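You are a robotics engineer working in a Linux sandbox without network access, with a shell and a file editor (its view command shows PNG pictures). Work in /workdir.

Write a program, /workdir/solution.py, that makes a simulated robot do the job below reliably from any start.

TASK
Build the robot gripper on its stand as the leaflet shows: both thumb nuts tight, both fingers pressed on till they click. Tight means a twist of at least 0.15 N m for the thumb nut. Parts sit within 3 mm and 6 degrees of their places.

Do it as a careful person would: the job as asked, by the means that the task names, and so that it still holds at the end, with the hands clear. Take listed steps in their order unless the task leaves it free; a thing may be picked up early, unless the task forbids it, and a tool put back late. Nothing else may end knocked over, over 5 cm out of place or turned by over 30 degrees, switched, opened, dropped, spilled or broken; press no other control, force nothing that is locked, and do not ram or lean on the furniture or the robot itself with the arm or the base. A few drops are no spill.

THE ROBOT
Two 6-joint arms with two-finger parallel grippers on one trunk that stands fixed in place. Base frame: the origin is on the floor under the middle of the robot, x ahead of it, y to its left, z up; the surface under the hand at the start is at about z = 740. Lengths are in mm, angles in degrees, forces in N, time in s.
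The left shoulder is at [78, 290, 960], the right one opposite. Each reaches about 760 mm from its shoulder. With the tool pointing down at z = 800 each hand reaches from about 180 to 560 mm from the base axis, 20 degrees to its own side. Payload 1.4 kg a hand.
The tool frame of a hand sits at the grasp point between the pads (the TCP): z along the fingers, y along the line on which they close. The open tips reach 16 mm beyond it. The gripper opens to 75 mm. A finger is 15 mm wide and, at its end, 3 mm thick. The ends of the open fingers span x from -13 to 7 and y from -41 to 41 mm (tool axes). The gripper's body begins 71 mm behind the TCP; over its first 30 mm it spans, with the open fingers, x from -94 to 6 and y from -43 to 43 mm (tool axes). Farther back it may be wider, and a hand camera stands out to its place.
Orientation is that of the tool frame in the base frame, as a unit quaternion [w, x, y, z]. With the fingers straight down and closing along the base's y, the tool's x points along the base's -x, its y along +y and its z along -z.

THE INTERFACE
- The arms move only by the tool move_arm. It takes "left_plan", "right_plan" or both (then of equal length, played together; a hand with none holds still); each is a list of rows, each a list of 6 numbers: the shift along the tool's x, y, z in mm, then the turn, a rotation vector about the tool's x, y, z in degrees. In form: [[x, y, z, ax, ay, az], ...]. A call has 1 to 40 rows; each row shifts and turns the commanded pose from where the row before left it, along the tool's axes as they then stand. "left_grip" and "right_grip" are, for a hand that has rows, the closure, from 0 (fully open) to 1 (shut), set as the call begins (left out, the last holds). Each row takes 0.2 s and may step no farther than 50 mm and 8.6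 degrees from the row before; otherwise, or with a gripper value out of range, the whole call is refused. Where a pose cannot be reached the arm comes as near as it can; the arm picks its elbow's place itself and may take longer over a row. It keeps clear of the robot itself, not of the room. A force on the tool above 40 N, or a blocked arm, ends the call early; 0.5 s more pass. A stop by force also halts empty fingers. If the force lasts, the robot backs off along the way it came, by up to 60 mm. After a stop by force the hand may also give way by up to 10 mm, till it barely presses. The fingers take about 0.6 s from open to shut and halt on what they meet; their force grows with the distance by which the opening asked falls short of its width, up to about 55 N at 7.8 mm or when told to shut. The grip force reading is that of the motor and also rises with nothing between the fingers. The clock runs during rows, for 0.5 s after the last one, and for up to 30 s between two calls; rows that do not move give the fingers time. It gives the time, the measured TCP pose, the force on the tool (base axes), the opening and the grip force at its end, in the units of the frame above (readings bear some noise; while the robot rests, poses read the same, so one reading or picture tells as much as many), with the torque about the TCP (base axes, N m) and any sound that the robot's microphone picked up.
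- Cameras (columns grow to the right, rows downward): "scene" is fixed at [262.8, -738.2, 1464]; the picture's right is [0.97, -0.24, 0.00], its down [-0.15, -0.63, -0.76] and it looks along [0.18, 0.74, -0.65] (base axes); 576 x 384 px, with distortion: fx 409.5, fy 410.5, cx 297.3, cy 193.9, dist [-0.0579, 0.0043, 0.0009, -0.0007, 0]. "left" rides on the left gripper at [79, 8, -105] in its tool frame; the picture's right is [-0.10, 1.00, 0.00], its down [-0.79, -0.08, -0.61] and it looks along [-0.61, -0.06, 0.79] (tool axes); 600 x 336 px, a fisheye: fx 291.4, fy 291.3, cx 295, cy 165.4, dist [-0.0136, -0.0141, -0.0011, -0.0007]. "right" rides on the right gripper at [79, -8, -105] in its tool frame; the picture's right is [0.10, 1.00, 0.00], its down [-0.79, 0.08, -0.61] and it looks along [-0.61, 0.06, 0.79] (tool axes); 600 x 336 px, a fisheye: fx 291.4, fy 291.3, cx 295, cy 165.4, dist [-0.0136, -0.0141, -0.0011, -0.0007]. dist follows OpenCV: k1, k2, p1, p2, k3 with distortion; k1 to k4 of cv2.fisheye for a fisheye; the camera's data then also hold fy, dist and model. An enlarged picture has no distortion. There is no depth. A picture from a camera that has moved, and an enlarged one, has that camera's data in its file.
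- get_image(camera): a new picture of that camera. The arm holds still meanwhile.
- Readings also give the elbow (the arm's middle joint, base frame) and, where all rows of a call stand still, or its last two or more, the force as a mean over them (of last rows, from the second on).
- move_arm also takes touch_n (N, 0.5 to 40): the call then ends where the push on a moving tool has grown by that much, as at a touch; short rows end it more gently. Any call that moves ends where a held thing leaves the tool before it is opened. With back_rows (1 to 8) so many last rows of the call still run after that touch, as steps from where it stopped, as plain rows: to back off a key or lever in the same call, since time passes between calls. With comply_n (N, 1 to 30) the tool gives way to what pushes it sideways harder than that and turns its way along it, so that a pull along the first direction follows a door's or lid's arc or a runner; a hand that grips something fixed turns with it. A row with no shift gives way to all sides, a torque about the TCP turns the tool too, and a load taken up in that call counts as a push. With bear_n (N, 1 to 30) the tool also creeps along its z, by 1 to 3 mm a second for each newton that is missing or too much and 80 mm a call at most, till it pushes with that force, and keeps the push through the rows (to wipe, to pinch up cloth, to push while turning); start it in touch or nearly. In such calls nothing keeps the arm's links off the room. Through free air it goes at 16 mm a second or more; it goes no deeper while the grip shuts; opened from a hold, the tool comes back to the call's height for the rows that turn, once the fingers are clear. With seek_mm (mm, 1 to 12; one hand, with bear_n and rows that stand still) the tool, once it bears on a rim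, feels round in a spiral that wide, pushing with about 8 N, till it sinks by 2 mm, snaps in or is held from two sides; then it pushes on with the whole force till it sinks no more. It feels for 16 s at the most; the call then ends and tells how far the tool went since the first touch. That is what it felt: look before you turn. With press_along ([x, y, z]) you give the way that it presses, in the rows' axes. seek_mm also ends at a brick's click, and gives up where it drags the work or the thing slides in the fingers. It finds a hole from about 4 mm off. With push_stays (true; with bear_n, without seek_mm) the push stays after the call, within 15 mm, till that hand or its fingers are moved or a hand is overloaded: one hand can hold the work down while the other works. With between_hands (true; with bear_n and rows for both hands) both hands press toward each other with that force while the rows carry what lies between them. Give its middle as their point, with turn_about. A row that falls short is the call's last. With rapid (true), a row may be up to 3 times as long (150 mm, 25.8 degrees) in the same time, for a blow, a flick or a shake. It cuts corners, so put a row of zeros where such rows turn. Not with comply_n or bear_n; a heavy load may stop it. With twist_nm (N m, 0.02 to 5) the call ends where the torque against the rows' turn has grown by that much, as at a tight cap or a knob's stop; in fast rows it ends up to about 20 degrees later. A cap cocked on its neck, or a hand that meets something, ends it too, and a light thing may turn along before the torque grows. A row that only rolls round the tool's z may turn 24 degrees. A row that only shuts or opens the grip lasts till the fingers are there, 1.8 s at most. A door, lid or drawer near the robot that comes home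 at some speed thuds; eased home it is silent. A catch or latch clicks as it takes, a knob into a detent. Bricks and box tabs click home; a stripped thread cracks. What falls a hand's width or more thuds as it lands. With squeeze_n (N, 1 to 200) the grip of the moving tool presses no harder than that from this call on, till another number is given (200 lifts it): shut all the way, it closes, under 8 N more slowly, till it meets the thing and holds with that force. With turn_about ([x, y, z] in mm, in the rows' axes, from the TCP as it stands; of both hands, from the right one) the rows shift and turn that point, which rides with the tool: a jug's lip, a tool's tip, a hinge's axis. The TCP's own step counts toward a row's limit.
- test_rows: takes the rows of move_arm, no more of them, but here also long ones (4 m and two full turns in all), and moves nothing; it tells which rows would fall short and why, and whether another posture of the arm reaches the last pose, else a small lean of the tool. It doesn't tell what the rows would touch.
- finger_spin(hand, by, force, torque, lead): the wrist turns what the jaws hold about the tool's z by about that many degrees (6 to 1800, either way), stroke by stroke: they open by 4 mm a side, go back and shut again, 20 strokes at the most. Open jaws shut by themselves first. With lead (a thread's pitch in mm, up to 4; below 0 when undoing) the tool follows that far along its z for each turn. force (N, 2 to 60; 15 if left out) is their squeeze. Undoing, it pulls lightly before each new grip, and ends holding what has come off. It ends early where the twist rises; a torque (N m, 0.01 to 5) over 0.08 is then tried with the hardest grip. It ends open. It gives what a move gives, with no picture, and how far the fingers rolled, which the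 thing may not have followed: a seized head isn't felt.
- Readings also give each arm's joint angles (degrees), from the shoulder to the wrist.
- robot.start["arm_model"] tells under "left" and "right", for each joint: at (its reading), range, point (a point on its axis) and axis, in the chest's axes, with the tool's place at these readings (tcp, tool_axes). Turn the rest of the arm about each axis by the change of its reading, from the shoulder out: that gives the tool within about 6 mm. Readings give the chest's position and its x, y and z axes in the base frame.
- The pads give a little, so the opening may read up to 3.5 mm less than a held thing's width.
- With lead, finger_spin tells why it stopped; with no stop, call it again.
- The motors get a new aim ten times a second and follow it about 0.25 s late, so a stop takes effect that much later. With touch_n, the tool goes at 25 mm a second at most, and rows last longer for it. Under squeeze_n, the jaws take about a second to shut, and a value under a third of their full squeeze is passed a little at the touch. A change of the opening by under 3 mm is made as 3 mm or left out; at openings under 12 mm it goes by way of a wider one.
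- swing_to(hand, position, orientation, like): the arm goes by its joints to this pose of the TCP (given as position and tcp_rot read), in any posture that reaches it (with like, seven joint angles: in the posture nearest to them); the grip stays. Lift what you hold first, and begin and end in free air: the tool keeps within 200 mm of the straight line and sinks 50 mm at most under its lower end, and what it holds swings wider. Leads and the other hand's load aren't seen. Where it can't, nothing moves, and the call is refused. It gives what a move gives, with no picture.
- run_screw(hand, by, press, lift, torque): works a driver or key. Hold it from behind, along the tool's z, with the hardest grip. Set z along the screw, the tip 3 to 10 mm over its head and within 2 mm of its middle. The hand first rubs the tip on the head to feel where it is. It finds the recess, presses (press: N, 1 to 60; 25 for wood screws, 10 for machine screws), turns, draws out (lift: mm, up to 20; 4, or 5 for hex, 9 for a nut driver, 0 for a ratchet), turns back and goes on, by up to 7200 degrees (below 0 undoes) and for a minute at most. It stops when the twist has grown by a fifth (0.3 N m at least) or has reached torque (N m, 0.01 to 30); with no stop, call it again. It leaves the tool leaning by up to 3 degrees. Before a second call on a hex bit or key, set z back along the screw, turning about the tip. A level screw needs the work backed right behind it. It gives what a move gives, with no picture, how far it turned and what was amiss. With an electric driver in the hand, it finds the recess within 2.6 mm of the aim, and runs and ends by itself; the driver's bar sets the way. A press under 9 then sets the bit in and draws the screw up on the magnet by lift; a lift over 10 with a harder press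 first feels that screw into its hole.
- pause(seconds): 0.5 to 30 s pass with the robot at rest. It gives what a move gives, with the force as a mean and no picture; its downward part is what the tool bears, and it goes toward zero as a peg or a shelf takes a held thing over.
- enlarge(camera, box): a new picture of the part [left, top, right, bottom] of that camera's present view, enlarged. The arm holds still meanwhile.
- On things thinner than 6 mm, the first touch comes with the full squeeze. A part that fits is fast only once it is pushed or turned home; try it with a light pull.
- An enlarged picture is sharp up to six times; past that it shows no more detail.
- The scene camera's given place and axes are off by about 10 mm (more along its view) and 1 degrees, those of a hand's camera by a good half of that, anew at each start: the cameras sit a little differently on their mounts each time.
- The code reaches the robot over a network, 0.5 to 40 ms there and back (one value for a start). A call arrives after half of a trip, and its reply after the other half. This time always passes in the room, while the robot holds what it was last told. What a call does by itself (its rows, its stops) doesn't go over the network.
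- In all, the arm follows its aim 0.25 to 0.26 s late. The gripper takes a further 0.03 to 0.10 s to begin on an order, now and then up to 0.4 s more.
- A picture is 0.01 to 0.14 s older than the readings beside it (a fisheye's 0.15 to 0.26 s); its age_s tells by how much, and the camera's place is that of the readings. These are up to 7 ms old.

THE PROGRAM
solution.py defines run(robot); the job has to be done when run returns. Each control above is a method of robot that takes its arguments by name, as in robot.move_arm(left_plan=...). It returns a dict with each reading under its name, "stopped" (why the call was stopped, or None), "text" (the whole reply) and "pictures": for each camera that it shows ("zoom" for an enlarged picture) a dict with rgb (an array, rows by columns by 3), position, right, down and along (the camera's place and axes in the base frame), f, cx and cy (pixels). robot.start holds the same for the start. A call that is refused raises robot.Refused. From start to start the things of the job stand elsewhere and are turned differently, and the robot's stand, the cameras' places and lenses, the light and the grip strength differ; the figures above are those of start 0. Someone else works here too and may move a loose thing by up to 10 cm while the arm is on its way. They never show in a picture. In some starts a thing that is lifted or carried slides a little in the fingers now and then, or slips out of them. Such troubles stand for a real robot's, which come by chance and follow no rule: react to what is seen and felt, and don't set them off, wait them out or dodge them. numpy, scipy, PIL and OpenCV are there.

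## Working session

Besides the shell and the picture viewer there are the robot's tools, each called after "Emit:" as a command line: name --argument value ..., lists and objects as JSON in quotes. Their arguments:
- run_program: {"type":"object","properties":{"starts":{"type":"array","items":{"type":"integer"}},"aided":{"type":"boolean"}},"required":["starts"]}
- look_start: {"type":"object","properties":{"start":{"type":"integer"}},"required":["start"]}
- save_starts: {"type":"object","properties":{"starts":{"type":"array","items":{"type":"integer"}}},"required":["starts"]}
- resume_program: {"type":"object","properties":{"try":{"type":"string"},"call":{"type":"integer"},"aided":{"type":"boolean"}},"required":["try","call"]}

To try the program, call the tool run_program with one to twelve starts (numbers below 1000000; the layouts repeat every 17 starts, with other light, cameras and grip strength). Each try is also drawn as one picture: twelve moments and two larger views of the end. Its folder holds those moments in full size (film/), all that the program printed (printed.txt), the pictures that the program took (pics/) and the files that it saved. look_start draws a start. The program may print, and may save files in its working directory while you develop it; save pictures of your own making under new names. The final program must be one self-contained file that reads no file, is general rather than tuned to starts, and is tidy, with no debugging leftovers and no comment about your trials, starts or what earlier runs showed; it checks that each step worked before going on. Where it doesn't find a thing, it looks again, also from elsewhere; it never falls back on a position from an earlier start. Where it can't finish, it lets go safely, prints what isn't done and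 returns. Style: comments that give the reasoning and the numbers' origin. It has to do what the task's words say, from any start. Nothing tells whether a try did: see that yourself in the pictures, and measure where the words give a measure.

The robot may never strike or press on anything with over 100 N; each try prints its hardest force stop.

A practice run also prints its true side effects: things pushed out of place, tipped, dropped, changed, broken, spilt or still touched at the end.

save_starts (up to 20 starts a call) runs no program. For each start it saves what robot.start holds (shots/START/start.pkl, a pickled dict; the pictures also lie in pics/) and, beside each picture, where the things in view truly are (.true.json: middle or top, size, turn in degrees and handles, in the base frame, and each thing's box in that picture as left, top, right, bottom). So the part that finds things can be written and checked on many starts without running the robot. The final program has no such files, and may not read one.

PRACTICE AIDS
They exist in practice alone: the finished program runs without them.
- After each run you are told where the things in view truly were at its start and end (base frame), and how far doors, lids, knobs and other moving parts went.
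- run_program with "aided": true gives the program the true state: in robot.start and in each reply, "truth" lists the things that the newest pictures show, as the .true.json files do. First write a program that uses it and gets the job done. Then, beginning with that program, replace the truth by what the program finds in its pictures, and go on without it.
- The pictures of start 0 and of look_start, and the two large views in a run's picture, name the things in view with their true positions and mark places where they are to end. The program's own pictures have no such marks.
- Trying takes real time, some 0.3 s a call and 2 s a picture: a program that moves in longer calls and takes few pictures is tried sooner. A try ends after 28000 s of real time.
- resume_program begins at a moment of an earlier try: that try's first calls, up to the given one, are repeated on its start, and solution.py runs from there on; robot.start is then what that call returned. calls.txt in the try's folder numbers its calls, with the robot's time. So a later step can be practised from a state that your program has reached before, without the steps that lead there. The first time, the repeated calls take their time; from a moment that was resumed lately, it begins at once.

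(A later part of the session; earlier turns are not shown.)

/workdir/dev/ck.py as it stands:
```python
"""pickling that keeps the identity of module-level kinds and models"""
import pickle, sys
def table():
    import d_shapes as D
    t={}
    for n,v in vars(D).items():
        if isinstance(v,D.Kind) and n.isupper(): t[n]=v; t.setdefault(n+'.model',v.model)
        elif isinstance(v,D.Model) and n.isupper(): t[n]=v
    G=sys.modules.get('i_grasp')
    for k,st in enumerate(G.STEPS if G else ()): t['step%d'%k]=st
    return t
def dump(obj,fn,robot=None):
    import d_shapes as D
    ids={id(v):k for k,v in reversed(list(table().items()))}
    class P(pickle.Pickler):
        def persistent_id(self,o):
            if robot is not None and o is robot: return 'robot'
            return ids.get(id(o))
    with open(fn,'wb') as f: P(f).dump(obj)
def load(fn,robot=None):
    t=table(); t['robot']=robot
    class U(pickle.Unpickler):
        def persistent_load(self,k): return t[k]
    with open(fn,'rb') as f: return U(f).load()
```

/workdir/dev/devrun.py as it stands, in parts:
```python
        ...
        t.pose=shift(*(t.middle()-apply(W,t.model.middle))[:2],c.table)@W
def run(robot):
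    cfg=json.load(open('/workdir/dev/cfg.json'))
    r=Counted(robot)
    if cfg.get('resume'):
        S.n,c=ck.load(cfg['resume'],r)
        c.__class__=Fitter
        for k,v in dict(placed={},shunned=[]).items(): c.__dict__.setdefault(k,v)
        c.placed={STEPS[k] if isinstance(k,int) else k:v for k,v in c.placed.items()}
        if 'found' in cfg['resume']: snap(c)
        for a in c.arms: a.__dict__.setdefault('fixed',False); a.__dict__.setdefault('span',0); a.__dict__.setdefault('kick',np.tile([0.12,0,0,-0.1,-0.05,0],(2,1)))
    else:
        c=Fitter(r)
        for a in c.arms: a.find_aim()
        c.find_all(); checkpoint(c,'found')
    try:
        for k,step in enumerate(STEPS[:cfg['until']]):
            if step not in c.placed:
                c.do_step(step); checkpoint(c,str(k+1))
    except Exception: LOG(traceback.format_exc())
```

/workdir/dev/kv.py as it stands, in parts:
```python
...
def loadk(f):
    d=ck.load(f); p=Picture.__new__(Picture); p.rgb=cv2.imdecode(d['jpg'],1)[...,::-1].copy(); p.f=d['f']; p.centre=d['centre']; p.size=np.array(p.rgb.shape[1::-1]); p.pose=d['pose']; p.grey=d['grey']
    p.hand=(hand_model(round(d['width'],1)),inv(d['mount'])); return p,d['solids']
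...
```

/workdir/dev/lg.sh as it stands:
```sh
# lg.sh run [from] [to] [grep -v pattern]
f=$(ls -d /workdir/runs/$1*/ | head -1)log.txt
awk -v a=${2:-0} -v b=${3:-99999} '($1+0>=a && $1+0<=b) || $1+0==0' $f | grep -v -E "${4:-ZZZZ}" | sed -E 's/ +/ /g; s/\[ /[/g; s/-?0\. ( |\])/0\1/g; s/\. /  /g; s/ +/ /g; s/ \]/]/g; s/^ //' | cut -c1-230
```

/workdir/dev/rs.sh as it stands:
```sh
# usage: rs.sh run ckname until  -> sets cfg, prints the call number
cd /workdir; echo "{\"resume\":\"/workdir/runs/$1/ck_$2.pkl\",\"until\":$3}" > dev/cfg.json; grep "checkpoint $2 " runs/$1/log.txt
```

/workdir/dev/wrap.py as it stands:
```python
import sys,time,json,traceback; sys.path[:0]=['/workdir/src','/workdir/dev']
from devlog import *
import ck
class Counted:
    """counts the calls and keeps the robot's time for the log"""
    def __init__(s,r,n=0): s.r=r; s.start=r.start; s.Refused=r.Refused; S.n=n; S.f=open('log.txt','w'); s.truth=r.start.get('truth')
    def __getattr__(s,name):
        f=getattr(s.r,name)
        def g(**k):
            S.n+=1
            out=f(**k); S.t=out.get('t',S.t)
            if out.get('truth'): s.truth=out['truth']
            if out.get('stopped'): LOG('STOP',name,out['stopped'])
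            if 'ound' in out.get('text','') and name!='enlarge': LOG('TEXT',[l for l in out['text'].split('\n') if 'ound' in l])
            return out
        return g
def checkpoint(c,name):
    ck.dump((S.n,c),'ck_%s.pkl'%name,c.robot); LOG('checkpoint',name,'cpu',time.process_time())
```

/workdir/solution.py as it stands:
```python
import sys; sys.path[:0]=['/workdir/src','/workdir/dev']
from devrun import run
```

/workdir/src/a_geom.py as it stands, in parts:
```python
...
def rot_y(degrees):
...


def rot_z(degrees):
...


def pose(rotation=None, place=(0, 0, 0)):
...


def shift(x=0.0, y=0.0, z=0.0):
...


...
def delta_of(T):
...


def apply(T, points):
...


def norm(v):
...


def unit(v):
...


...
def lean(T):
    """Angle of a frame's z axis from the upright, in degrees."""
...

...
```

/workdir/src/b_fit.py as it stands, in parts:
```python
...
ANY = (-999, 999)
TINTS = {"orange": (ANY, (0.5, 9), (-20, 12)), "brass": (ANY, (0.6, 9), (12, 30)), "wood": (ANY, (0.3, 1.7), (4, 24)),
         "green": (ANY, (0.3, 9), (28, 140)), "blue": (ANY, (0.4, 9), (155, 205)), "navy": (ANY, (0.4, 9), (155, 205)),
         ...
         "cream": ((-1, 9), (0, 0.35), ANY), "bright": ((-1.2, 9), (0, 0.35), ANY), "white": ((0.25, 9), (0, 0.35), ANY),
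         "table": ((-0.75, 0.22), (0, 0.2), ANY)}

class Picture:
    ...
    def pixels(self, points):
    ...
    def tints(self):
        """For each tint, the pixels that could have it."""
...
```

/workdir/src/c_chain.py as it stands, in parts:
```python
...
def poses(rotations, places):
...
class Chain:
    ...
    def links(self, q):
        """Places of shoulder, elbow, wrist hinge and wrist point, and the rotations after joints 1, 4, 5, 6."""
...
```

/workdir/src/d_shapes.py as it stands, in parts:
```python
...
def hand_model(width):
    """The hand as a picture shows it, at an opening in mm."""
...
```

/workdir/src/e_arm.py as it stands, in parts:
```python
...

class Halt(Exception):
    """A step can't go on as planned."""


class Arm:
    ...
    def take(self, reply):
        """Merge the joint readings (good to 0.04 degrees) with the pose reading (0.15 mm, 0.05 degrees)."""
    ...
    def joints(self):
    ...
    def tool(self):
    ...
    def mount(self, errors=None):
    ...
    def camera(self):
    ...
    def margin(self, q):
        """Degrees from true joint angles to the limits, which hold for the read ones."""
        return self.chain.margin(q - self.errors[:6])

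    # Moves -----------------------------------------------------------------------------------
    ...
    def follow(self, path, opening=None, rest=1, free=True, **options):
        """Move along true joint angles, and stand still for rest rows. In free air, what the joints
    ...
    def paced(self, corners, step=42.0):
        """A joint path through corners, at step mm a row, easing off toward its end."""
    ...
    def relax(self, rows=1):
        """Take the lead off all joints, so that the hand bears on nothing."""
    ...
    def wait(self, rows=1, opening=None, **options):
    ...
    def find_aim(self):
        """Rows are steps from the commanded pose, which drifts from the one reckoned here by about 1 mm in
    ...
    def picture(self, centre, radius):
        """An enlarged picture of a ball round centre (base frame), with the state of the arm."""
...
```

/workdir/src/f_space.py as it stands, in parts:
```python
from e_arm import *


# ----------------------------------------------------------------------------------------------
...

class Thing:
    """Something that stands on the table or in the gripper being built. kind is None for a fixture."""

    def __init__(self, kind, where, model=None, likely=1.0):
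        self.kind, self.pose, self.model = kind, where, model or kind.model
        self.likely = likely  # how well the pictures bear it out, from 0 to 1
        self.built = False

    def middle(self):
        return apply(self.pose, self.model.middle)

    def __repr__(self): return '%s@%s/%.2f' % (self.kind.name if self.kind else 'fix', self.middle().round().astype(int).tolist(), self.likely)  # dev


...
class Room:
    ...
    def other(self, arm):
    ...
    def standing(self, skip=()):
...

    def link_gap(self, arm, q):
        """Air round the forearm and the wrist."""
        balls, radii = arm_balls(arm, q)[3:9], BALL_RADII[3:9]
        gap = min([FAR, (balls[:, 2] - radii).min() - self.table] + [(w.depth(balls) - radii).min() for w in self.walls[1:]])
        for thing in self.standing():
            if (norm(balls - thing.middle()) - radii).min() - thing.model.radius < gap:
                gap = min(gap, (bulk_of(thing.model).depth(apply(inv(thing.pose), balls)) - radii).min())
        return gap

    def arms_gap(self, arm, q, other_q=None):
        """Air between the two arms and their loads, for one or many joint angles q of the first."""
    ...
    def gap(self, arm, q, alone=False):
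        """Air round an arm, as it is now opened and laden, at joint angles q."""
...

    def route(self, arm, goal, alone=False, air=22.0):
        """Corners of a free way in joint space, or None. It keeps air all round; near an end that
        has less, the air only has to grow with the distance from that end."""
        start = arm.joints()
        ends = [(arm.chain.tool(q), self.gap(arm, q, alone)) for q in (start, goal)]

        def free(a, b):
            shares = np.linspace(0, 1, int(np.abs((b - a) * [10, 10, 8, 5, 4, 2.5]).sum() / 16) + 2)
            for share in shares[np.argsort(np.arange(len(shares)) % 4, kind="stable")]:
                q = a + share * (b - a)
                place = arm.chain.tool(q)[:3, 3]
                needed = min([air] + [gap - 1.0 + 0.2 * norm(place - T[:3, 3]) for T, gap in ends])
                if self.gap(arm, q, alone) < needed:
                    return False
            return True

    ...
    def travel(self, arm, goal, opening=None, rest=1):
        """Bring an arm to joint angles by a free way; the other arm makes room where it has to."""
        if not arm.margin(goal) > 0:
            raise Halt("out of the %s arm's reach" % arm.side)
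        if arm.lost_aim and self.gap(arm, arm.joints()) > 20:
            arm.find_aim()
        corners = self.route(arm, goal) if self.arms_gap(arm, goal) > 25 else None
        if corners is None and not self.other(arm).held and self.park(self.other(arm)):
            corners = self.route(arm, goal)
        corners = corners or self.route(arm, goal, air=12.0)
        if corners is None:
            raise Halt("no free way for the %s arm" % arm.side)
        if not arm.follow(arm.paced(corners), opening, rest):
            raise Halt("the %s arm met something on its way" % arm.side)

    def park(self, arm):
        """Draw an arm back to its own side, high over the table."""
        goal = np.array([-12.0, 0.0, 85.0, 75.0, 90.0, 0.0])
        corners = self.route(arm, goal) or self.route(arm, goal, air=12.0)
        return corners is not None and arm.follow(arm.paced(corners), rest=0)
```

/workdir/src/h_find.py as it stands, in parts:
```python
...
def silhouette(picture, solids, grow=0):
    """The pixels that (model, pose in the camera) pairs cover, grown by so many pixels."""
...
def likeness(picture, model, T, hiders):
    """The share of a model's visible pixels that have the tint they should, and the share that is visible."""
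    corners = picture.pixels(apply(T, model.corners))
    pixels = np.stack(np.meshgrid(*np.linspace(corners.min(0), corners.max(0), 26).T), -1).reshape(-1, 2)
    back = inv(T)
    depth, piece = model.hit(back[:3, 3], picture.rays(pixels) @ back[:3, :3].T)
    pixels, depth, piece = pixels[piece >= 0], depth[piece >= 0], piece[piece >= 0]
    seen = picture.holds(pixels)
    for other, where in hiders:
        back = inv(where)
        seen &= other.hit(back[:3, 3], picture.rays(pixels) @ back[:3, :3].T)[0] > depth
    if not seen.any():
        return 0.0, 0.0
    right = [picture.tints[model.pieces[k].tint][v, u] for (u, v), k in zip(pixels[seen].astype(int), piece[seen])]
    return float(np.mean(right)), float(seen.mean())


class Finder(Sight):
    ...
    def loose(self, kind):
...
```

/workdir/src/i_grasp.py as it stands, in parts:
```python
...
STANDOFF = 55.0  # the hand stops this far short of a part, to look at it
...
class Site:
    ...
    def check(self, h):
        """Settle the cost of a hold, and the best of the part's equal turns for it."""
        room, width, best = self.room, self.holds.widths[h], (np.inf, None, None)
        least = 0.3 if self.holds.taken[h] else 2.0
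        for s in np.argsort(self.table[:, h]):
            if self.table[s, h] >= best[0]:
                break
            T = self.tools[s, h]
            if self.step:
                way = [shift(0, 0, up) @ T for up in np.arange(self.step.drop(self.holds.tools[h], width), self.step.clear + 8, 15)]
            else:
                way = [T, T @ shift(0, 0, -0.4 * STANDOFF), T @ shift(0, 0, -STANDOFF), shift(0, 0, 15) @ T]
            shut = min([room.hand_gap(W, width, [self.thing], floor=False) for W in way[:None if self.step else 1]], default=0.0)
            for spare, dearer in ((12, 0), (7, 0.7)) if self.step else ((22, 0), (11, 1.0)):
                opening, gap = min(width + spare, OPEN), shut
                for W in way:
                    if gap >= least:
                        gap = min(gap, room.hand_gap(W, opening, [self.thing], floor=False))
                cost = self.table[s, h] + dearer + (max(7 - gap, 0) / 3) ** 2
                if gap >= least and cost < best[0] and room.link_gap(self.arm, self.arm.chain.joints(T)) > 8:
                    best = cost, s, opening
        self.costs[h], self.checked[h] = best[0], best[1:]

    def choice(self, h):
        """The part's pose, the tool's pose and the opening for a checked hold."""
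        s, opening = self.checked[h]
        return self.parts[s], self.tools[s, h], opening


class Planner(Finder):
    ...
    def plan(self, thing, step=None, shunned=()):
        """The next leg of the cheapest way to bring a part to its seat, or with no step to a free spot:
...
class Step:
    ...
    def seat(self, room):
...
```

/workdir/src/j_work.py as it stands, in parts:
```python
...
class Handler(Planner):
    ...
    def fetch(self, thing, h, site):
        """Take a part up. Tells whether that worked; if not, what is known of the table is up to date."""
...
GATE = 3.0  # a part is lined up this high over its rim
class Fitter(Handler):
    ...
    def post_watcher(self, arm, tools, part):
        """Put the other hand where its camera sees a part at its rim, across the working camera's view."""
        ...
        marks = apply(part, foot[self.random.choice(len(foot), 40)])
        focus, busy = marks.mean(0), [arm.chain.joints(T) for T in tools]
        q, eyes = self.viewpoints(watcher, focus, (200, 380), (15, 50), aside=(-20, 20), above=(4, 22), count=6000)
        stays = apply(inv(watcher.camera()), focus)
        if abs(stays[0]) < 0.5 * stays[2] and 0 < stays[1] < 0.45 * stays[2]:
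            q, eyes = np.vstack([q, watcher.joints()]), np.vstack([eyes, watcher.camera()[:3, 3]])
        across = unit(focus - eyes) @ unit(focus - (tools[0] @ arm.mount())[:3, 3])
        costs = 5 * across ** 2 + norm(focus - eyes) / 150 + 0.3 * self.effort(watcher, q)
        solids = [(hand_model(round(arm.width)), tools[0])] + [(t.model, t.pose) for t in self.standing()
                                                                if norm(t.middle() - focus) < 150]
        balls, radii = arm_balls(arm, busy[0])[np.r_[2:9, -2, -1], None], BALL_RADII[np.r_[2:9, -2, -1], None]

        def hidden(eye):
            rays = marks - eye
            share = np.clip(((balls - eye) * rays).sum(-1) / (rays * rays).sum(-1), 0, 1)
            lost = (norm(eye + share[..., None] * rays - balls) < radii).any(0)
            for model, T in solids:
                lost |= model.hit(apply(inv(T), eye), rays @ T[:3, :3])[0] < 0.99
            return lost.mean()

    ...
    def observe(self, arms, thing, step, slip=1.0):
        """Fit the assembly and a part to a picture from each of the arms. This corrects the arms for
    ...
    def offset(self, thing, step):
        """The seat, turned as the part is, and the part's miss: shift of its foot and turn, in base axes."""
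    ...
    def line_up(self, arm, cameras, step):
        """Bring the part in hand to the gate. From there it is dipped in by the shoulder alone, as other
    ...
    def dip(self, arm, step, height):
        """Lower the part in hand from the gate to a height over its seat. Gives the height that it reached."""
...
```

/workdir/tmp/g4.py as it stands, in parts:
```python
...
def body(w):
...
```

```bash
cd /workdir && python - <<'E'
p='src/e_arm.py'; s=open(p).read()
s=s.replace('''

class Halt(Exception):''','''
# The robot stops a hand that comes near its own body. These balls on the hand (x, y, z, radius) and
# this corner of the shoulder beam (x, lowest z, highest z) match what test_rows tells, to about 12 mm.
GUARD_BALLS = np.array([(-22, 32, -46, 34), (-22, -32, -46, 34), (-73, 0, -149, 46), (79, 0, -125, 15), (0, 0, 0, 6)], float)
GUARD_BEAM = 171, 800, 864
UPPER_ARM_RADIUS = 54


class Halt(Exception):''')
s=s.replace('''        """Degrees from true joint angles to the limits, which hold for the read ones."""
        return self.chain.margin(q - self.errors[:6])
''','''        """Degrees from true joint angles to the limits, which hold for the read ones; 3 mm to the
        robot's guard count as a degree."""
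        read = q - self.errors[:6]
        (shoulder, elbow, _, wrist), turns = self.told.links(np.nan_to_num(read))
        balls = wrist[..., None, :] + (self.told.hand + GUARD_BALLS[:, :3]) @ np.swapaxes(turns[3], -1, -2)
        front, low, high = GUARD_BEAM
        beam = np.hypot(np.maximum(balls[..., 0] - front, 0), np.maximum(np.abs(balls[..., 2] - (low + high) / 2) - (high - low) / 2, 0))
        to, along = balls - shoulder[..., None, :], unit(elbow - shoulder)[..., None, :]
        upper = norm(to - np.maximum((to * along).sum(-1), -60)[..., None] * along) - UPPER_ARM_RADIUS
        return np.minimum(self.chain.margin(read), ((np.minimum(beam, upper) - GUARD_BALLS[:, 3]).min(-1) - 8) / 3)
''')
open(p,'w').write(s)
p='src/f_space.py'; s=open(p).read()
s=s.replace('''            shares = np.linspace(0, 1, int(np.abs((b - a) * [10, 10, 8, 5, 4, 2.5]).sum() / 16) + 2)
''','''            shares = np.linspace(0, 1, int(np.abs((b - a) * [10, 10, 8, 5, 4, 2.5]).sum() / 16) + 2)
            if arm.margin(a + np.outer(shares, b - a)).min() < min(3.0, arm.margin(start), arm.margin(goal)) - 0.5:
                return False
''')
open(p,'w').write(s)
E
sh dev/rs.sh 026_start25 7 9
```

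```text
 355  448.4 checkpoint 7 cpu 10.04
```

Emit:
resume_program --try "026_start25" --call 355

```text
start 25: the program ran to its end; ended at 545 s after 82 calls; force stops 0; side effects: none; picture: runs/028_start25/film.png
truly, at the start (base frame, mm): gear motor middle [534.0, -172.0, 769.0], turned -170.0 degrees; driver board middle [439.0, 147.0, 764.0], turned -88.0 degrees; capacitor middle [504.0, -28.0, 755.0], turned -115.0 degrees; gripper shell middle [441.0, 347.0, 763.0], turned -47.0 degrees; guide deck middle [308.0, 395.0, 748.0], turned -96.0 degrees; brass pinion middle [536.0, 126.0, 750.0], turned 58.0 degrees; slotted cover middle [602.0, -343.0, 761.0], turned -121.0 degrees; toothed rack middle [203.0, 375.0, 757.0], turned 107.0 degrees; finger pad middle [210.0, -438.0, 753.0], turned -43.0 degrees; toothed rack middle [386.0, 102.0, 757.0], turned -90.0 degrees; finger pad middle [427.0, -443.0, 753.0], turned 40.0 degrees; camera mast middle [441.0, 97.0, 776.0], turned -88.0 degrees; wrist camera middle [276.0, -363.0, 752.0], turned 160.0 degrees; thumb nut middle [266.0, -202.0, 749.0], turned -112.0 degrees; gripper finger middle [241.0, 4.0, 748.0], turned 53.0 degrees; thumb nut middle [444.0, -137.0, 749.0], turned -41.0 degrees
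truly, at the end (base frame, mm): gear motor middle [414.0, -45.0, 808.0], turned 102.0 degrees; gripper shell middle [415.0, -45.0, 799.0], turned -90.0 degrees; guide deck middle [414.0, -44.0, 830.0], turned 90.0 degrees; brass pinion middle [414.0, -45.0, 838.0], turned 39.0 degrees; slotted cover middle [415.0, -45.0, 842.0], turned -90.0 degrees; toothed rack middle [432.0, -61.0, 845.0], turned 90.0 degrees; toothed rack middle [396.0, -29.0, 845.0], turned -90.0 degrees; finger pad middle [427.0, -443.0, 753.0], turned 40.0 degrees; camera mast middle [441.0, 97.0, 776.0], turned -87.0 degrees; wrist camera middle [276.0, -363.0, 752.0], turned 160.0 degrees; thumb nut middle [266.0, -202.0, 749.0], turned -112.0 degrees; gripper finger middle [241.0, 4.0, 748.0], turned 53.0 degrees; thumb nut middle [444.0, -137.0, 749.0], turned -41.0 degrees; gripper finger middle [368.0, -230.0, 748.0], turned -69.0 degrees; board holder middle [440.0, 123.0, 749.0], turned -87.0 degrees; gripper leaflet middle [701.0, 20.0, 873.0], turned -87.0 degrees
```

```bash
cd /workdir && sh dev/lg.sh 028 0 9999 "observe|nudge"; python dev/kv.py 028 425-440 cols=4 size=400
```

```text
355 0.0 plan rack@[202, 375, 755]/0.87 14.46 [[l [202 375.] 16 30 3.69] [l [340 190.] 16 30 1.34] [l [340 190.] 8 30 0.44] [l seat 8 30 0.49]]
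358 454.3 hover 0.76 [0.11 -2.81 1.52 0.56 0.76 0.38]
360 456.5 at grip 0.65 [2 -0.24 1.85 -0.14 0.59 0.11]
362 457.8 at grip 0.66 [0.34 -0.1 0.48 -0.1 -0.2 -0.17]
363 460.7 shut 15.40 16.00 33.80
365 462.4 in hand 0.62 [0.15 -0.62 0.14 0.1 -0.09 0.01] 15.40
365 462.4 plan rack@[205, 376, 755]/0.87 10.29 [[l [340 190.] 16 30 1.36] [l [340 190.] 8 30 0.44] [l seat 8 30 0.49]]
369 470.3 plan rack@[340, 190, 755]/1.00 1.93 [[l [340 190.] 8 30 0.44] [l seat 8 30 0.49]]
372 475.1 hover 0.72 [-0.91 0.33 0.23 0.22 0.03 -0.06]
374 477.2 at grip 0.68 [-0.53 0.11 0.36 0.04 -0.08 -0.03]
375 479.9 shut 7.70 8.00 43.70
377 481.7 in hand 0.64 [-0.26 -0.27 0.01 0.86 -0.11 -0.32] 7.70
377 481.7 plan rack@[341, 189, 755]/1.00 0.46 [[l seat 8 30 0.46]]
378 485.2 watcher True 3810 200 373.61 0.00 -0.20
381 489.6 gate [-5.91 -3.57 20.34 0.35 -0.33 -0.89]
383 492.1 gate [-2.03 1.53 -0.05 0.74 0.55 0.07]
385 492.1 gate [-1.93 0.8 -0.55 0.65 0.38 0.18]
386 493.7 gate [-1.69 0.98 -0.56 0.76 0.25 0.14]
387 494.8 gate [0.9 -0.48 -0.3 0.38 -0.33 -0.23]
388 496.0 gate [0.36 -0.48 -0.36 0.4 -0.15 0.15]
389 497.1 gate [0.2 0.43 -0.46 0.49 -0.05 0.14]
390 498.2 gate [-0.48 -0.63 0 0.38 -0.2 0.06]
391 499.4 gate [-0.02 0.08 0 0.47 -0.22 0.12]
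391 499.4 gate [-0.02 0.08 0 0.47 -0.22 0.12]
393 499.4 gate [-0.1 0.18 0 0.47 -0.23 0.12]
394 501.4 dip to 0.60 [-0.03 0.33 0.94 0.23 -0.11 0.07] [6.8 -5.6 -1.4]
395 502.4 dip to -2.00 [-0.38 0.09 -0.47 0.13 0.04 -0.03] [-0.7 0.1 3.8]
397 502.4 down [-0.6 -0.25 0 -0.03 -0.08 -0.03]
402 506.6 SEATED rack [-0.58 -0.31 0.02 -0.02 0.03 -0.12]
402 506.6 checkpoint 8 cpu 6.94
402 506.6 plan cover@[603, -344, 759]/0.95 3.24 [[r [603 -344.] 56 30 0.44] [r seat 56 30 2.79]]
405 511.7 hover 0.87 [0.73 -0.21 -0.67 -0.1 -0.21 0.11]
407 513.8 at grip 0.83 [-2.27 0.98 0.49 -0.14 -0.05 -0.33]
409 515.2 at grip 0.83 [-0.66 0.31 0.33 0 0.39 -0.28]
410 517.8 shut 55.80 56.00 32.20
412 519.5 in hand 0.86 [-0.39 -0.34 0.15 0.18 -0.4 -0.2] 55.80
412 519.5 plan cover@[603, -344, 759]/0.95 2.58 [[r seat 56 30 2.58]]
413 523.0 watcher True 3544 200 377.00 0.00 -0.48
416 527.6 gate [-5.93 3.87 9.79 0.16 0.16 0.69]
418 529.7 gate [-1.23 -0.22 0.74 -0.05 0.4 0.18]
420 529.7 gate [-0.8 -2.58 1.27 -0.83 0.32 0.31]
421 531.5 gate [-0.7 -2.37 0 -0.7 0.77 -0.21]
422 532.6 gate [1.48 1.05 0.85 0.32 0.19 0.33]
423 533.7 gate [-0.97 -0.24 0.33 -0.13 0.81 -0.12]
424 534.9 gate [-0.35 -0.89 0.35 -0.14 0.73 -0.16]
425 536.0 gate [-0.39 1.38 0.84 0.38 0.51 0.57]
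426 537.1 gate [0.56 -0.15 0.41 -0.04 0.35 0.3]
426 537.1 gate [0.56 -0.15 0.41 -0.04 0.35 0.3]
428 537.1 gate [-0.05 0.62 0.38 -0.03 0.38 0.28]
429 539.3 dip to 13.40 [0 -0.44 12.16 -0.33 0.14 -0.09] [5.5 3.6 -1.4]
430 540.5 dip to 5.06 [-0.7 0.36 7.05 -0.14 0.2 0.04] [0.6 -0.5 3.4]
432 540.5 down [-0.26 -0.75 6.29 0.23 0.28 0.01]
437 544.7 SEATED cover [-0.08 -0.6 0.27 -0.23 -0.09 0]
437 544.7 checkpoint 9 cpu 11.73
6
```

View /workdir/tmp/m.png

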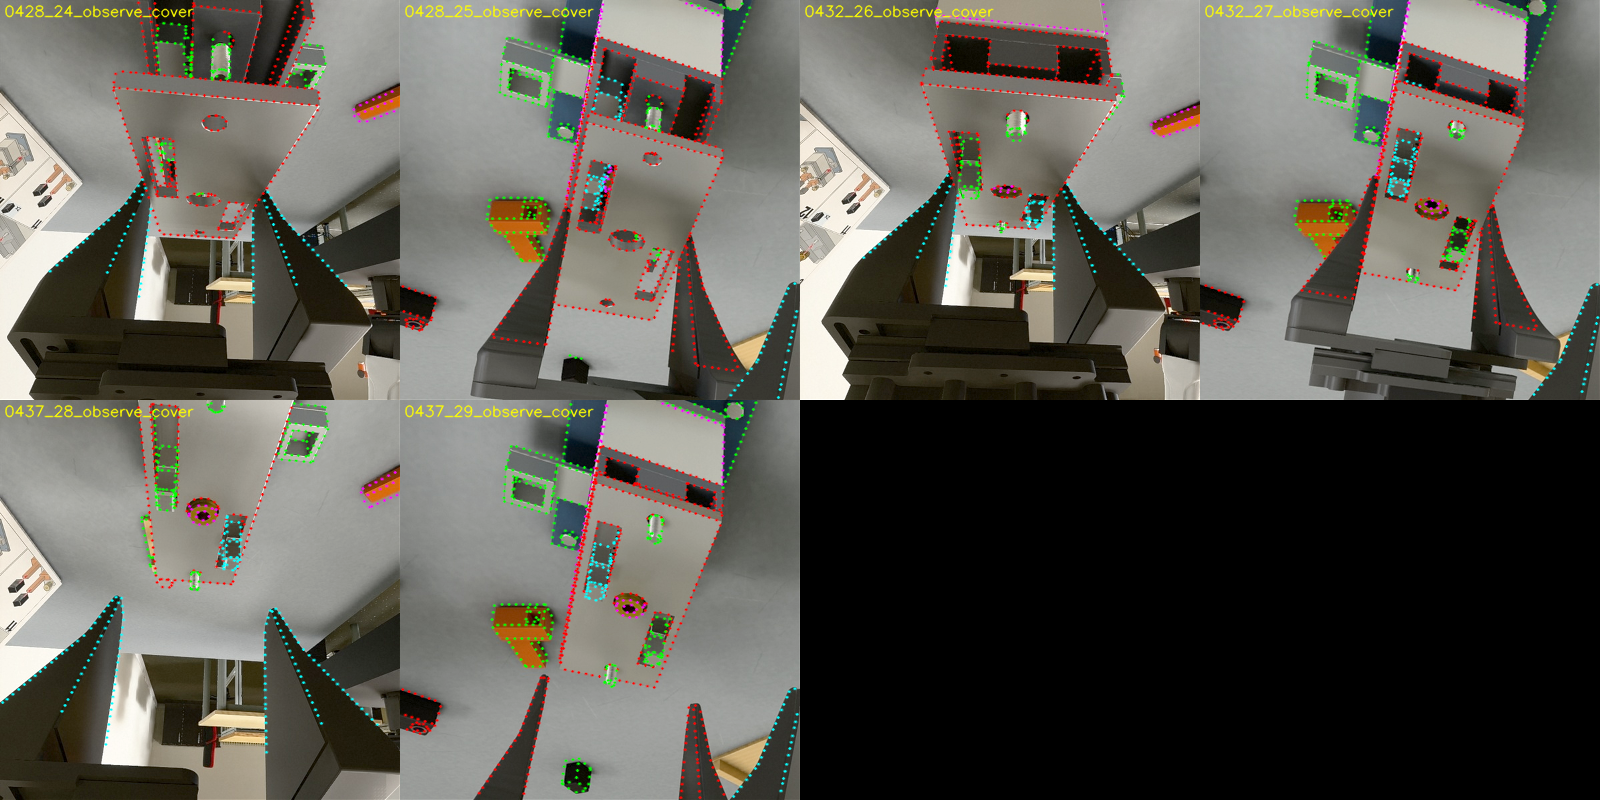

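```bash
cd /workdir && sh dev/rs.sh 028_start25 9 9 && python - <<'E'
s=open('dev/devrun.py').read()
s=s.replace("def run(robot):\n    cfg","def setup(robot):\n    cfg").replace("    try:\n        for k,step","    return c,cfg\ndef run(robot):\n    c,cfg=setup(robot)\n    try:\n        for k,step")
open('dev/devrun.py','w').write(s)
E
cat > dev/exp1.py <<'E'
from devrun import *
def run(robot):
  c,cfg=setup(robot); r=c.robot
  try:
    step=STEPS[10]
    thing=min(c.loose(NUT), key=lambda t: norm(t.middle() - step.seat(c)[:3, 3]))
    h,site=c.plan(thing,step); c.fetch(thing,h,site); arm=site.arm
    h,site=c.plan(thing,step); part,_,opening=site.choice(h)
    over = lambda height: shift(0, 0, height) @ part @ inv(arm.held[1])
    cameras = [arm] + c.post_watcher(arm, [over(step.rim + GATE), over(step.clear + 6)], shift(0, 0, step.rim + GATE) @ part)
    c.travel(arm, arm.chain.joints(over(step.clear + 6)), rest=0); arm.find_aim()
    c.observe([arm], thing, step, 1.5); c.line_up(arm,cameras,step)
    c.dip(arm,step,5); c.observe(cameras,thing,step); LOG('down',c.offset(thing,step)[1],lean(arm.tool()),arm.joints())
    arm.relax(); checkpoint(c,'on')
    W=arm.tool()@arm.held[1]
    arm.wait(2,opening); arm.held=None; thing.pose=W
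    c.observe(cameras,thing,step,2); LOG('free',c.offset(thing,step)[1])
    for k in range(6):
        o=r.finger_spin(hand=arm.side,by=180,force=15,lead=1.0); arm.take(o); arm.aim=arm.read.copy(); LOG(o['text'].split('\n')[0:3],[k for k in o if 'left' not in k and 'right' not in k],arm.joints())
        c.observe(cameras,thing,step,2); LOG('free',c.offset(thing,step)[1],delta_of(inv(thing.pose)@arm.tool()))
    print(o['text'])
  except Exception: LOG(traceback.format_exc())
E
sed -i 's/from devrun/from exp1/' solution.py
```

```text
 437  544.7 checkpoint 9 cpu 11.73
```

Emit:
resume_program --try "028_start25" --call 437

```text
start 25: the program ran to its end; ended at 562 s after 7 calls; force stops 0; side effects: none; picture: runs/029_start25/film.png
truly, at the start (base frame, mm): gear motor middle [534.0, -172.0, 769.0], turned -170.0 degrees; driver board middle [439.0, 147.0, 764.0], turned -88.0 degrees; capacitor middle [504.0, -28.0, 755.0], turned -115.0 degrees; gripper shell middle [441.0, 347.0, 763.0], turned -47.0 degrees; guide deck middle [308.0, 395.0, 748.0], turned -96.0 degrees; brass pinion middle [536.0, 126.0, 750.0], turned 58.0 degrees; slotted cover middle [602.0, -343.0, 761.0], turned -121.0 degrees; toothed rack middle [203.0, 375.0, 757.0], turned 107.0 degrees; finger pad middle [210.0, -438.0, 753.0], turned -43.0 degrees; toothed rack middle [386.0, 102.0, 757.0], turned -90.0 degrees; finger pad middle [427.0, -443.0, 753.0], turned 40.0 degrees; camera mast middle [441.0, 97.0, 776.0], turned -88.0 degrees; wrist camera middle [276.0, -363.0, 752.0], turned 160.0 degrees; thumb nut middle [266.0, -202.0, 749.0], turned -112.0 degrees; gripper finger middle [241.0, 4.0, 748.0], turned 53.0 degrees; thumb nut middle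 [444.0, -137.0, 749.0], turned -41.0 degrees
truly, at the end (base frame, mm): gripper shell middle [415.0, -45.0, 799.0], turned -90.0 degrees; guide deck middle [414.0, -44.0, 830.0], turned 90.0 degrees; brass pinion middle [414.0, -45.0, 838.0], turned 39.0 degrees; slotted cover middle [415.0, -45.0, 842.0], turned -90.0 degrees; toothed rack middle [432.0, -61.0, 845.0], turned 90.0 degrees; finger pad middle [210.0, -438.0, 753.0], turned -43.0 degrees; toothed rack middle [396.0, -29.0, 845.0], turned -90.0 degrees; camera mast middle [441.0, 97.0, 776.0], turned -87.0 degrees; wrist camera middle [276.0, -363.0, 752.0], turned 160.0 degrees; thumb nut middle [266.0, -202.0, 749.0], turned -112.0 degrees; gripper finger middle [241.0, 4.0, 748.0], turned 53.0 degrees; thumb nut middle [444.0, -137.0, 749.0], turned -41.0 degrees; gripper finger middle [368.0, -230.0, 748.0], turned -69.0 degrees; cover rest middle [602.0, -343.0, 749.0], turned -121.0 degrees; board holder middle [440.0, 123.0, 749.0], turned -87.0 degrees; gripper leaflet middle [701.0, 20.0, 873.0], turned -87.0 degrees
```

```bash
cd /workdir && sh dev/lg.sh 029 0 9999 "observe|nudge"; python dev/kv.py 029 425-450 cols=4 size=400
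```

```text
437 0.0 plan thumb nut@[443, -136, 747]/0.83 1.25 [[r [443 -136.] 22 10 0.12] [r seat 22 10 0.64]]
441 557.8 hover 0.38 [1.36 -1.11 -0.07 -0.01 0.08 0]
443 559.9 at grip 0.19 [0.83 0.15 1.35 0.04 -0.27 0.01]
444 562.0 plan thumb nut@[444, -138, 747]/0.83 1.25 [[r [444 -138.] 22 10 0.12] [r seat 22 10 0.64]]
444 562.0 Traceback (most recent call last):
File "/workdir/dev/exp1.py", line 10, in run
cameras = [arm] + c.post_watcher(arm, [over(step.rim + GATE), over(step.clear + 6)], shift(0, 0, step.rim + GATE) @ part)
~~~~^^^^^^^^^^^^^^^^^
File "/workdir/dev/exp1.py", line 9, in <lambda>
over = lambda height: shift(0, 0, height) @ part @ inv(arm.held[1])
~~~~~~~~^^^
TypeError: 'NoneType' object is not subscriptable

2
```

View /workdir/tmp/m.png

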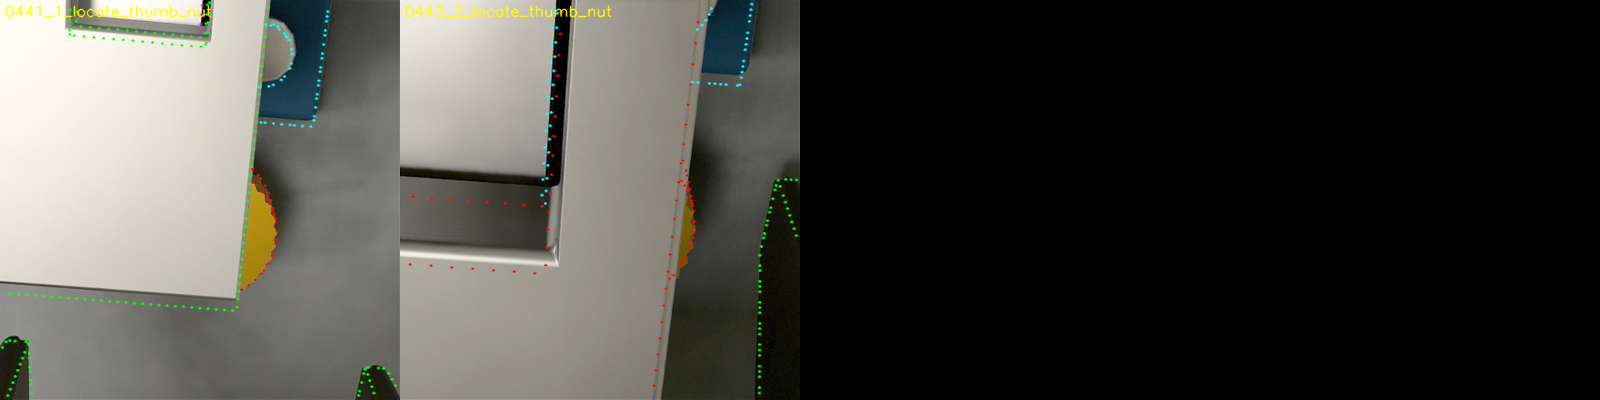

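```bash
cd /workdir && python - <<'E'
p='src/f_space.py'; s=open(p).read()
s=s.replace('''    def link_gap(self''','''    def hidden(self, eye, marks, skip=()):
        """Which of some points lie behind a thing, seen from an eye."""
        lost, middle = np.zeros(len(marks), bool), marks.mean(0)
        for thing in self.standing(skip):
            if norm(thing.middle() - (eye + middle) / 2) < thing.model.radius + norm(eye - middle) / 2:
                lost |= thing.model.hit(apply(inv(thing.pose), eye), (marks - eye) @ thing.pose[:3, :3])[0] < 0.99
        return lost

    def link_gap(self''')
open(p,'w').write(s)
p='src/i_grasp.py'; s=open(p).read()
s=s.replace('''                if gap >= least and cost < best[0] and room.link_gap(self.arm, self.arm.chain.joints(T)) > 8:
                    best = cost, s, opening
''','''                if gap >= least and cost < best[0] and room.link_gap(self.arm, self.arm.chain.joints(T)) > 8:
                    best = min(best, (cost + self.blind(s, T), s, opening), key=lambda b: b[0])
''')
s=s.replace('''    def choice(self, h):''','''    def blind(self, s, T):
        """The cost of what other things hide of the part from the hand's camera."""
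        if self.step:
            return 0.0
        skin = self.thing.model.skin()
        marks = apply(self.parts[s], skin[::len(skin) // 24])
        eyes = [(T @ shift(0, 0, -back) @ self.arm.mount())[:3, 3] for back in (0, STANDOFF)]
        return 6 * sum(self.room.hidden(eye, marks, [self.thing]).mean() ** 2 for eye in eyes)

    def choice(self, h):''')
open(p,'w').write(s)
p='src/j_work.py'; s=open(p).read()
s=s.replace('''        solids = [(hand_model(round(arm.width)), tools[0])] + [(t.model, t.pose) for t in self.standing()
                                                                if norm(t.middle() - focus) < 150]
''','''        hand = hand_model(round(arm.width))
''')
s=s.replace('''            for model, T in solids:
                lost |= model.hit(apply(inv(T), eye), rays @ T[:3, :3])[0] < 0.99
            return lost.mean()''','''            lost |= hand.hit(apply(inv(tools[0]), eye), rays @ tools[0][:3, :3])[0] < 0.99
            return (lost | self.hidden(eye, marks)).mean()''')
open(p,'w').write(s)
E
```

```text
(no output)
```

Emit:
resume_program --try "028_start25" --call 437

```text
start 25: the program ran to its end; ended at 578 s after 13 calls; force stops 0; side effects: gripper nut1 is still touched; picture: runs/030_start25/film.png
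truly, at the start (base frame, mm): gear motor middle [534.0, -172.0, 769.0], turned -170.0 degrees; driver board middle [439.0, 147.0, 764.0], turned -88.0 degrees; capacitor middle [504.0, -28.0, 755.0], turned -115.0 degrees; gripper shell middle [441.0, 347.0, 763.0], turned -47.0 degrees; guide deck middle [308.0, 395.0, 748.0], turned -96.0 degrees; brass pinion middle [536.0, 126.0, 750.0], turned 58.0 degrees; slotted cover middle [602.0, -343.0, 761.0], turned -121.0 degrees; toothed rack middle [203.0, 375.0, 757.0], turned 107.0 degrees; finger pad middle [210.0, -438.0, 753.0], turned -43.0 degrees; toothed rack middle [386.0, 102.0, 757.0], turned -90.0 degrees; finger pad middle [427.0, -443.0, 753.0], turned 40.0 degrees; camera mast middle [441.0, 97.0, 776.0], turned -88.0 degrees; wrist camera middle [276.0, -363.0, 752.0], turned 160.0 degrees; thumb nut middle [266.0, -202.0, 749.0], turned -112.0 degrees; gripper finger middle [241.0, 4.0, 748.0], turned 53.0 degrees; thumb nut middle [444.0, -137.0, 749.0], turned -41.0 degrees
truly, at the end (base frame, mm): gripper shell middle [415.0, -45.0, 799.0], turned -90.0 degrees; guide deck middle [414.0, -44.0, 830.0], turned 90.0 degrees; brass pinion middle [414.0, -45.0, 838.0], turned 39.0 degrees; slotted cover middle [415.0, -45.0, 842.0], turned -90.0 degrees; toothed rack middle [432.0, -61.0, 845.0], turned 90.0 degrees; finger pad middle [210.0, -438.0, 753.0], turned -43.0 degrees; toothed rack middle [396.0, -29.0, 845.0], turned -90.0 degrees; finger pad middle [427.0, -443.0, 753.0], turned 40.0 degrees; camera mast middle [441.0, 97.0, 776.0], turned -87.0 degrees; wrist camera middle [276.0, -363.0, 752.0], turned 160.0 degrees; thumb nut middle [266.0, -202.0, 749.0], turned -112.0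 degrees; gripper finger middle [241.0, 4.0, 748.0], turned 53.0 degrees; thumb nut middle [443.0, -138.0, 776.0], turned -42.0 degrees; gripper finger middle [368.0, -230.0, 748.0], turned -69.0 degrees; cover rest middle [602.0, -343.0, 749.0], turned -121.0 degrees; board holder middle [440.0, 123.0, 749.0], turned -87.0 degrees
```

```bash
cd /workdir && sh dev/lg.sh 030 0 9999 "nudge"; python dev/kv.py 030 425-450 cols=4 size=400
```

```text
437 0.0 plan thumb nut@[443, -136, 747]/0.83 6.44 [[r [443 -136.] 22 40 2.49] [r seat 22 40 3.21]]
441 560.2 hover 0.38 [1.75 -2.39 0.95 -0.01 -0.07 0]
443 562.3 at grip 0.23 [-0.34 -2.05 3.31 0.33 -0.22 0.28]
445 563.6 at grip 0.26 [-1.84 0.16 -0.88 0.19 -0.02 0.16]
446 566.3 shut 20.60 22.00 31.90
448 568.0 in hand 0.36 [0.37 -0.23 -0.6 -0.09 2.56 -0.02] 20.60
448 568.0 plan thumb nut@[445, -138, 747]/0.83 3.34 [[r seat 22 37 3.34]]
449 573.5 watcher True 3218 200 322.06 0.03 0.28
450 578.3 Traceback (most recent call last):
File "/workdir/dev/exp1.py", line 11, in run
c.travel(arm, arm.chain.joints(over(step.clear + 6)), rest=0); arm.find_aim()
~~~~~~~~^^^^^^^^^^^^^^^^^^^^^^^^^^^^^^^^^^^^^^^^^^^^^^^^^^^^^
File "/workdir/src/f_space.py", line 215, in travel
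raise Halt("no free way for the %s arm" % arm.side)
e_arm.Halt: no free way for the right arm

4
```

View /workdir/tmp/m.png

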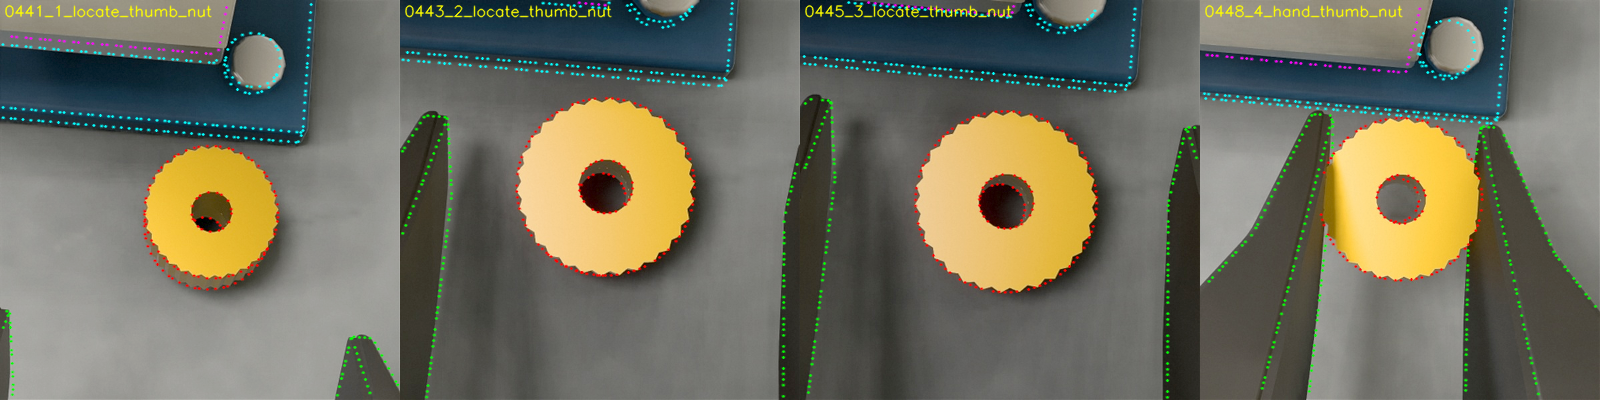

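```bash
cd /workdir && python - <<'E'
p='src/f_space.py'; s=open(p).read()
a=s.index("    def route(self"); b=s.index("    def park(self")
s=s[:a]+'''    def route(self, arm, goal, tight=False):
        """Corners of a free way in joint space, or None. It keeps air all round; near an end that has
        less, the air only has to grow with the distance from that end. tight: make do with less air."""
        start, (air, growth) = arm.joints(), (10.0, 0.07) if tight else (22.0, 0.2)
        ends = [(arm.chain.tool(q)[:3, 3], self.gap(arm, q)) for q in (start, goal)]
        least_margin = min(3.0, arm.margin(start), arm.margin(goal)) - 0.5

        def free(a, b):
            path = np.linspace(a, b, int(np.abs((b - a) * [10, 10, 8, 5, 4, 2.5]).sum() / 16) + 2)
            if arm.margin(path).min() < least_margin:
                return False
            for q in path[np.argsort(np.arange(len(path)) % 4, kind="stable")]:
                place = arm.chain.tool(q)[:3, 3]
                if self.gap(arm, q) < min([air] + [gap - 1.0 + growth * norm(place - end) for end, gap in ends]):
                    return False
            return True

        def raised(q, by, back):
            """Lifted from the shoulder, which is always in reach, and drawn in by the elbow."""
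            q = q + [0, -by - back, 1.3 * back, -0.3 * back, 0, 0]
            return np.clip(q, arm.chain.limits[:, 0] + 6, arm.chain.limits[:, 1] - 6)

        def ways_out(q, sidestep):
            """(cost, corners) of free ways up from an end, if need be after a straight step into more air."""
            firsts = [[q]]
            if sidestep:
                steps = arm.chain.joints(poses(np.eye(3), SIDESTEPS) @ arm.chain.tool(q))
                steps = sorted(steps[arm.margin(steps) > least_margin], key=lambda p: -self.gap(arm, p))
                firsts += [[q, p] for p in islice((p for p in steps if free(q, p)), 2)]
            ways = [(6 * len(first), first) for first in firsts]
            ways += [(cost + by + back / 2, way + [raised(way[-1], by, back)]) for cost, way in ways for by, back in LIFTS]
            return [(cost, way) for cost, way in ways if len(way) == 1 or free(*way[-2:])]

        if free(start, goal):
            return [goal]
        for sidestep in (False, True):
            pairs = product(ways_out(start, sidestep), ways_out(goal, sidestep))
            for (_, out), (_, into) in sorted(pairs, key=lambda pair: pair[0][0] + pair[1][0])[1:200]:
                if free(out[-1], into[-1]):
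                    return out[1:] + into[::-1]
        return None

    def travel(self, arm, goal, opening=None, rest=1):
        """Bring an arm to joint angles by a free way; the other arm makes room where it has to."""
        if not arm.margin(goal) > 0:
            raise Halt("out of the %s arm's reach" % arm.side)
        if arm.lost_aim and self.gap(arm, arm.joints()) > 20:
            arm.find_aim()
        corners = self.route(arm, goal) if self.arms_gap(arm, goal) > 25 else None
        if corners is None and not self.other(arm).held and self.park(self.other(arm)):
            corners = self.route(arm, goal)
        corners = corners or self.route(arm, goal, tight=True)
        if corners is None:
            raise Halt("no free way for the %s arm" % arm.side)
        if not arm.follow(arm.paced(corners), opening, rest):
            raise Halt("the %s arm met something on its way" % arm.side)

'''+s[b:]
s=s.replace("self.route(arm, goal, air=12.0)","self.route(arm, goal, tight=True)")
s=s.replace('''

class Thing:''','''LIFTS = [(4, 0), (8, 0), (14, 0), (10, 10), (22, 0), (16, 16), (30, 10), (20, 30)]  # degrees: up, and back
SIDESTEPS = np.array([length * rot_z(a) @ rot_y(slant) @ Z for length in (35, 90) for slant in (0, 25, 55, 85)
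                      for a in range(0, 360, 45 if slant else 360)])


class Thing:''')
s=s.replace("from e_arm import *\n","from e_arm import *\nfrom itertools import islice, product\n")
open(p,'w').write(s)
p='src/b_fit.py'; s=open(p).read()
s=s.replace('''"brass": (ANY, (0.6, 9), (12, 30)),''','''"brass": (ANY, (0.6, 9), (12, 30)),''')
s=s.replace('''         "table": (''','''         "glare": ((0.4, 9), ANY, ANY), "table": (''')
open(p,'w').write(s)
p='src/h_find.py'; s=open(p).read()
s=s.replace('''    right = [picture.tints[model.pieces[k].tint][v, u] for (u, v), k in zip(pixels[seen].astype(int), piece[seen])]
''','''    right = [max(picture.tints[model.pieces[k].tint][v, u], 0.7 * picture.tints["glare"][v, u])
             for (u, v), k in zip(pixels[seen].astype(int), piece[seen])]
''')
open(p,'w').write(s)
E
cat > tmp/t.py <<'E'
import sys; sys.path[:0]=['/workdir/src','/workdir/dev']
from kv import *
for f in sorted(glob.glob('/workdir/runs/030*/k/*.pkl')):
    p,solids=loadk(f); m,T=solids[0]
    mask=silhouette(p,[solids[0]]); L=(p.logs-p.grey)[mask]
    print(np.percentile(L[:,0],[10,50,90]),np.percentile(np.hypot(L[:,1],L[:,2]),[10,50,90]),np.percentile(np.degrees(np.arctan2(L[:,2],L[:,1])),[10,50,90]),likeness(p,m,T,solids[1:]))
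E
python tmp/t.py
```

```text
[-0.51 -0.11  0.1 ] [0.93 1.92 2.16] [15.72 19.21 19.97] (0.9237113402061856, 1.0)
[-0.49  0.26  0.47] [0.59 0.99 1.66] [ 7.95 13.12 18.03] (0.776889848812095, 1.0)
[-0.57  0.18  0.4 ] [0.61 1.06 1.72] [ 8.15 13.64 18.41] (0.7134490238611714, 1.0)
[-0.39  0.21  0.46] [0.68 1.26 1.96] [14.37 17.38 19.36] (0.949671772428884, 0.9956427015250545)
```

Emit:
resume_program --try "028_start25" --call 437

```text
start 25: the program ran to its end; ended at 686 s after 48 calls; force stops 0; side effects: none; picture: runs/031_start25/film.png
truly, at the start (base frame, mm): gear motor middle [534.0, -172.0, 769.0], turned -170.0 degrees; driver board middle [439.0, 147.0, 764.0], turned -88.0 degrees; capacitor middle [504.0, -28.0, 755.0], turned -115.0 degrees; gripper shell middle [441.0, 347.0, 763.0], turned -47.0 degrees; guide deck middle [308.0, 395.0, 748.0], turned -96.0 degrees; brass pinion middle [536.0, 126.0, 750.0], turned 58.0 degrees; slotted cover middle [602.0, -343.0, 761.0], turned -121.0 degrees; toothed rack middle [203.0, 375.0, 757.0], turned 107.0 degrees; finger pad middle [210.0, -438.0, 753.0], turned -43.0 degrees; toothed rack middle [386.0, 102.0, 757.0], turned -90.0 degrees; finger pad middle [427.0, -443.0, 753.0], turned 40.0 degrees; camera mast middle [441.0, 97.0, 776.0], turned -88.0 degrees; wrist camera middle [276.0, -363.0, 752.0], turned 160.0 degrees; thumb nut middle [266.0, -202.0, 749.0], turned -112.0 degrees; gripper finger middle [241.0, 4.0, 748.0], turned 53.0 degrees; thumb nut middle [444.0, -137.0, 749.0], turned -41.0 degrees
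truly, at the end (base frame, mm): gripper shell middle [415.0, -45.0, 799.0], turned -90.0 degrees; guide deck middle [414.0, -44.0, 830.0], turned 90.0 degrees; brass pinion middle [414.0, -45.0, 838.0], turned 39.0 degrees; slotted cover middle [415.0, -45.0, 842.0], turned -89.0 degrees; toothed rack middle [432.0, -61.0, 845.0], turned 91.0 degrees; finger pad middle [210.0, -438.0, 753.0], turned -43.0 degrees; toothed rack middle [396.0, -29.0, 845.0], turned -90.0 degrees; finger pad middle [427.0, -443.0, 753.0], turned 40.0 degrees; camera mast middle [441.0, 97.0, 776.0], turned -87.0 degrees; wrist camera middle [276.0, -363.0, 752.0], turned 160.0 degrees; thumb nut middle [266.0, -202.0, 749.0], turned -112.0 degrees; gripper finger middle [241.0, 4.0, 748.0], turned 53.0 degrees; thumb nut middle [415.0, -106.0, 860.0], turned -41.0 degrees; gripper finger middle [368.0, -230.0, 748.0], turned -69.0 degrees; board holder middle [440.0, 123.0, 749.0], turned -87.0 degrees; cover rest middle [602.0, -343.0, 749.0], turned -121.0 degrees
t: 686.3
left_position: [407.6, 35.5, 967.0]
left_tcp_rot: [0.39, 0.584, 0.648, -0.295]
left_contact_force: [-0.4, 0.6, 1.1]
left_mean force: [-0.88, 0.18, 0.83]
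left_moment: [0.07, 0.06, 0.04]
left_width: 19.5
left_grasp_force: 0.0
left_joint angles: [24.7, 9.3, 0.0, 112.0, 15.1, 46.1, -41.1]
left_elbow: [117.1, 274.0, 1221.0]
right_position: [413.9, -129.8, 890.9]
right_tcp_rot: [-0.295, 0.776, 0.528, 0.179]
right_contact_force: [0.0, -1.2, 0.6]
right_mean force: [0.16, -0.57, 0.82]
right_moment: [-0.02, 0.03, 0.0]
right_width: 0.0
right_grasp_force: 0.1
right_joint angles: [5.2, 24.4, 0.0, 111.8, 42.0, 49.6, 117.4]
right_elbow: [188.0, -288.0, 1201.1]
chest position: [-0.3, 0.1, 960.1]
chest axes: [[1.0, 0.0, 0.0], [0.0, 1.0, 0.0], [0.0, 0.0, 1.0]]
fingers rolled: 0.0
strokes: 0
stopped: the jaws are shut, and hold nothing
```

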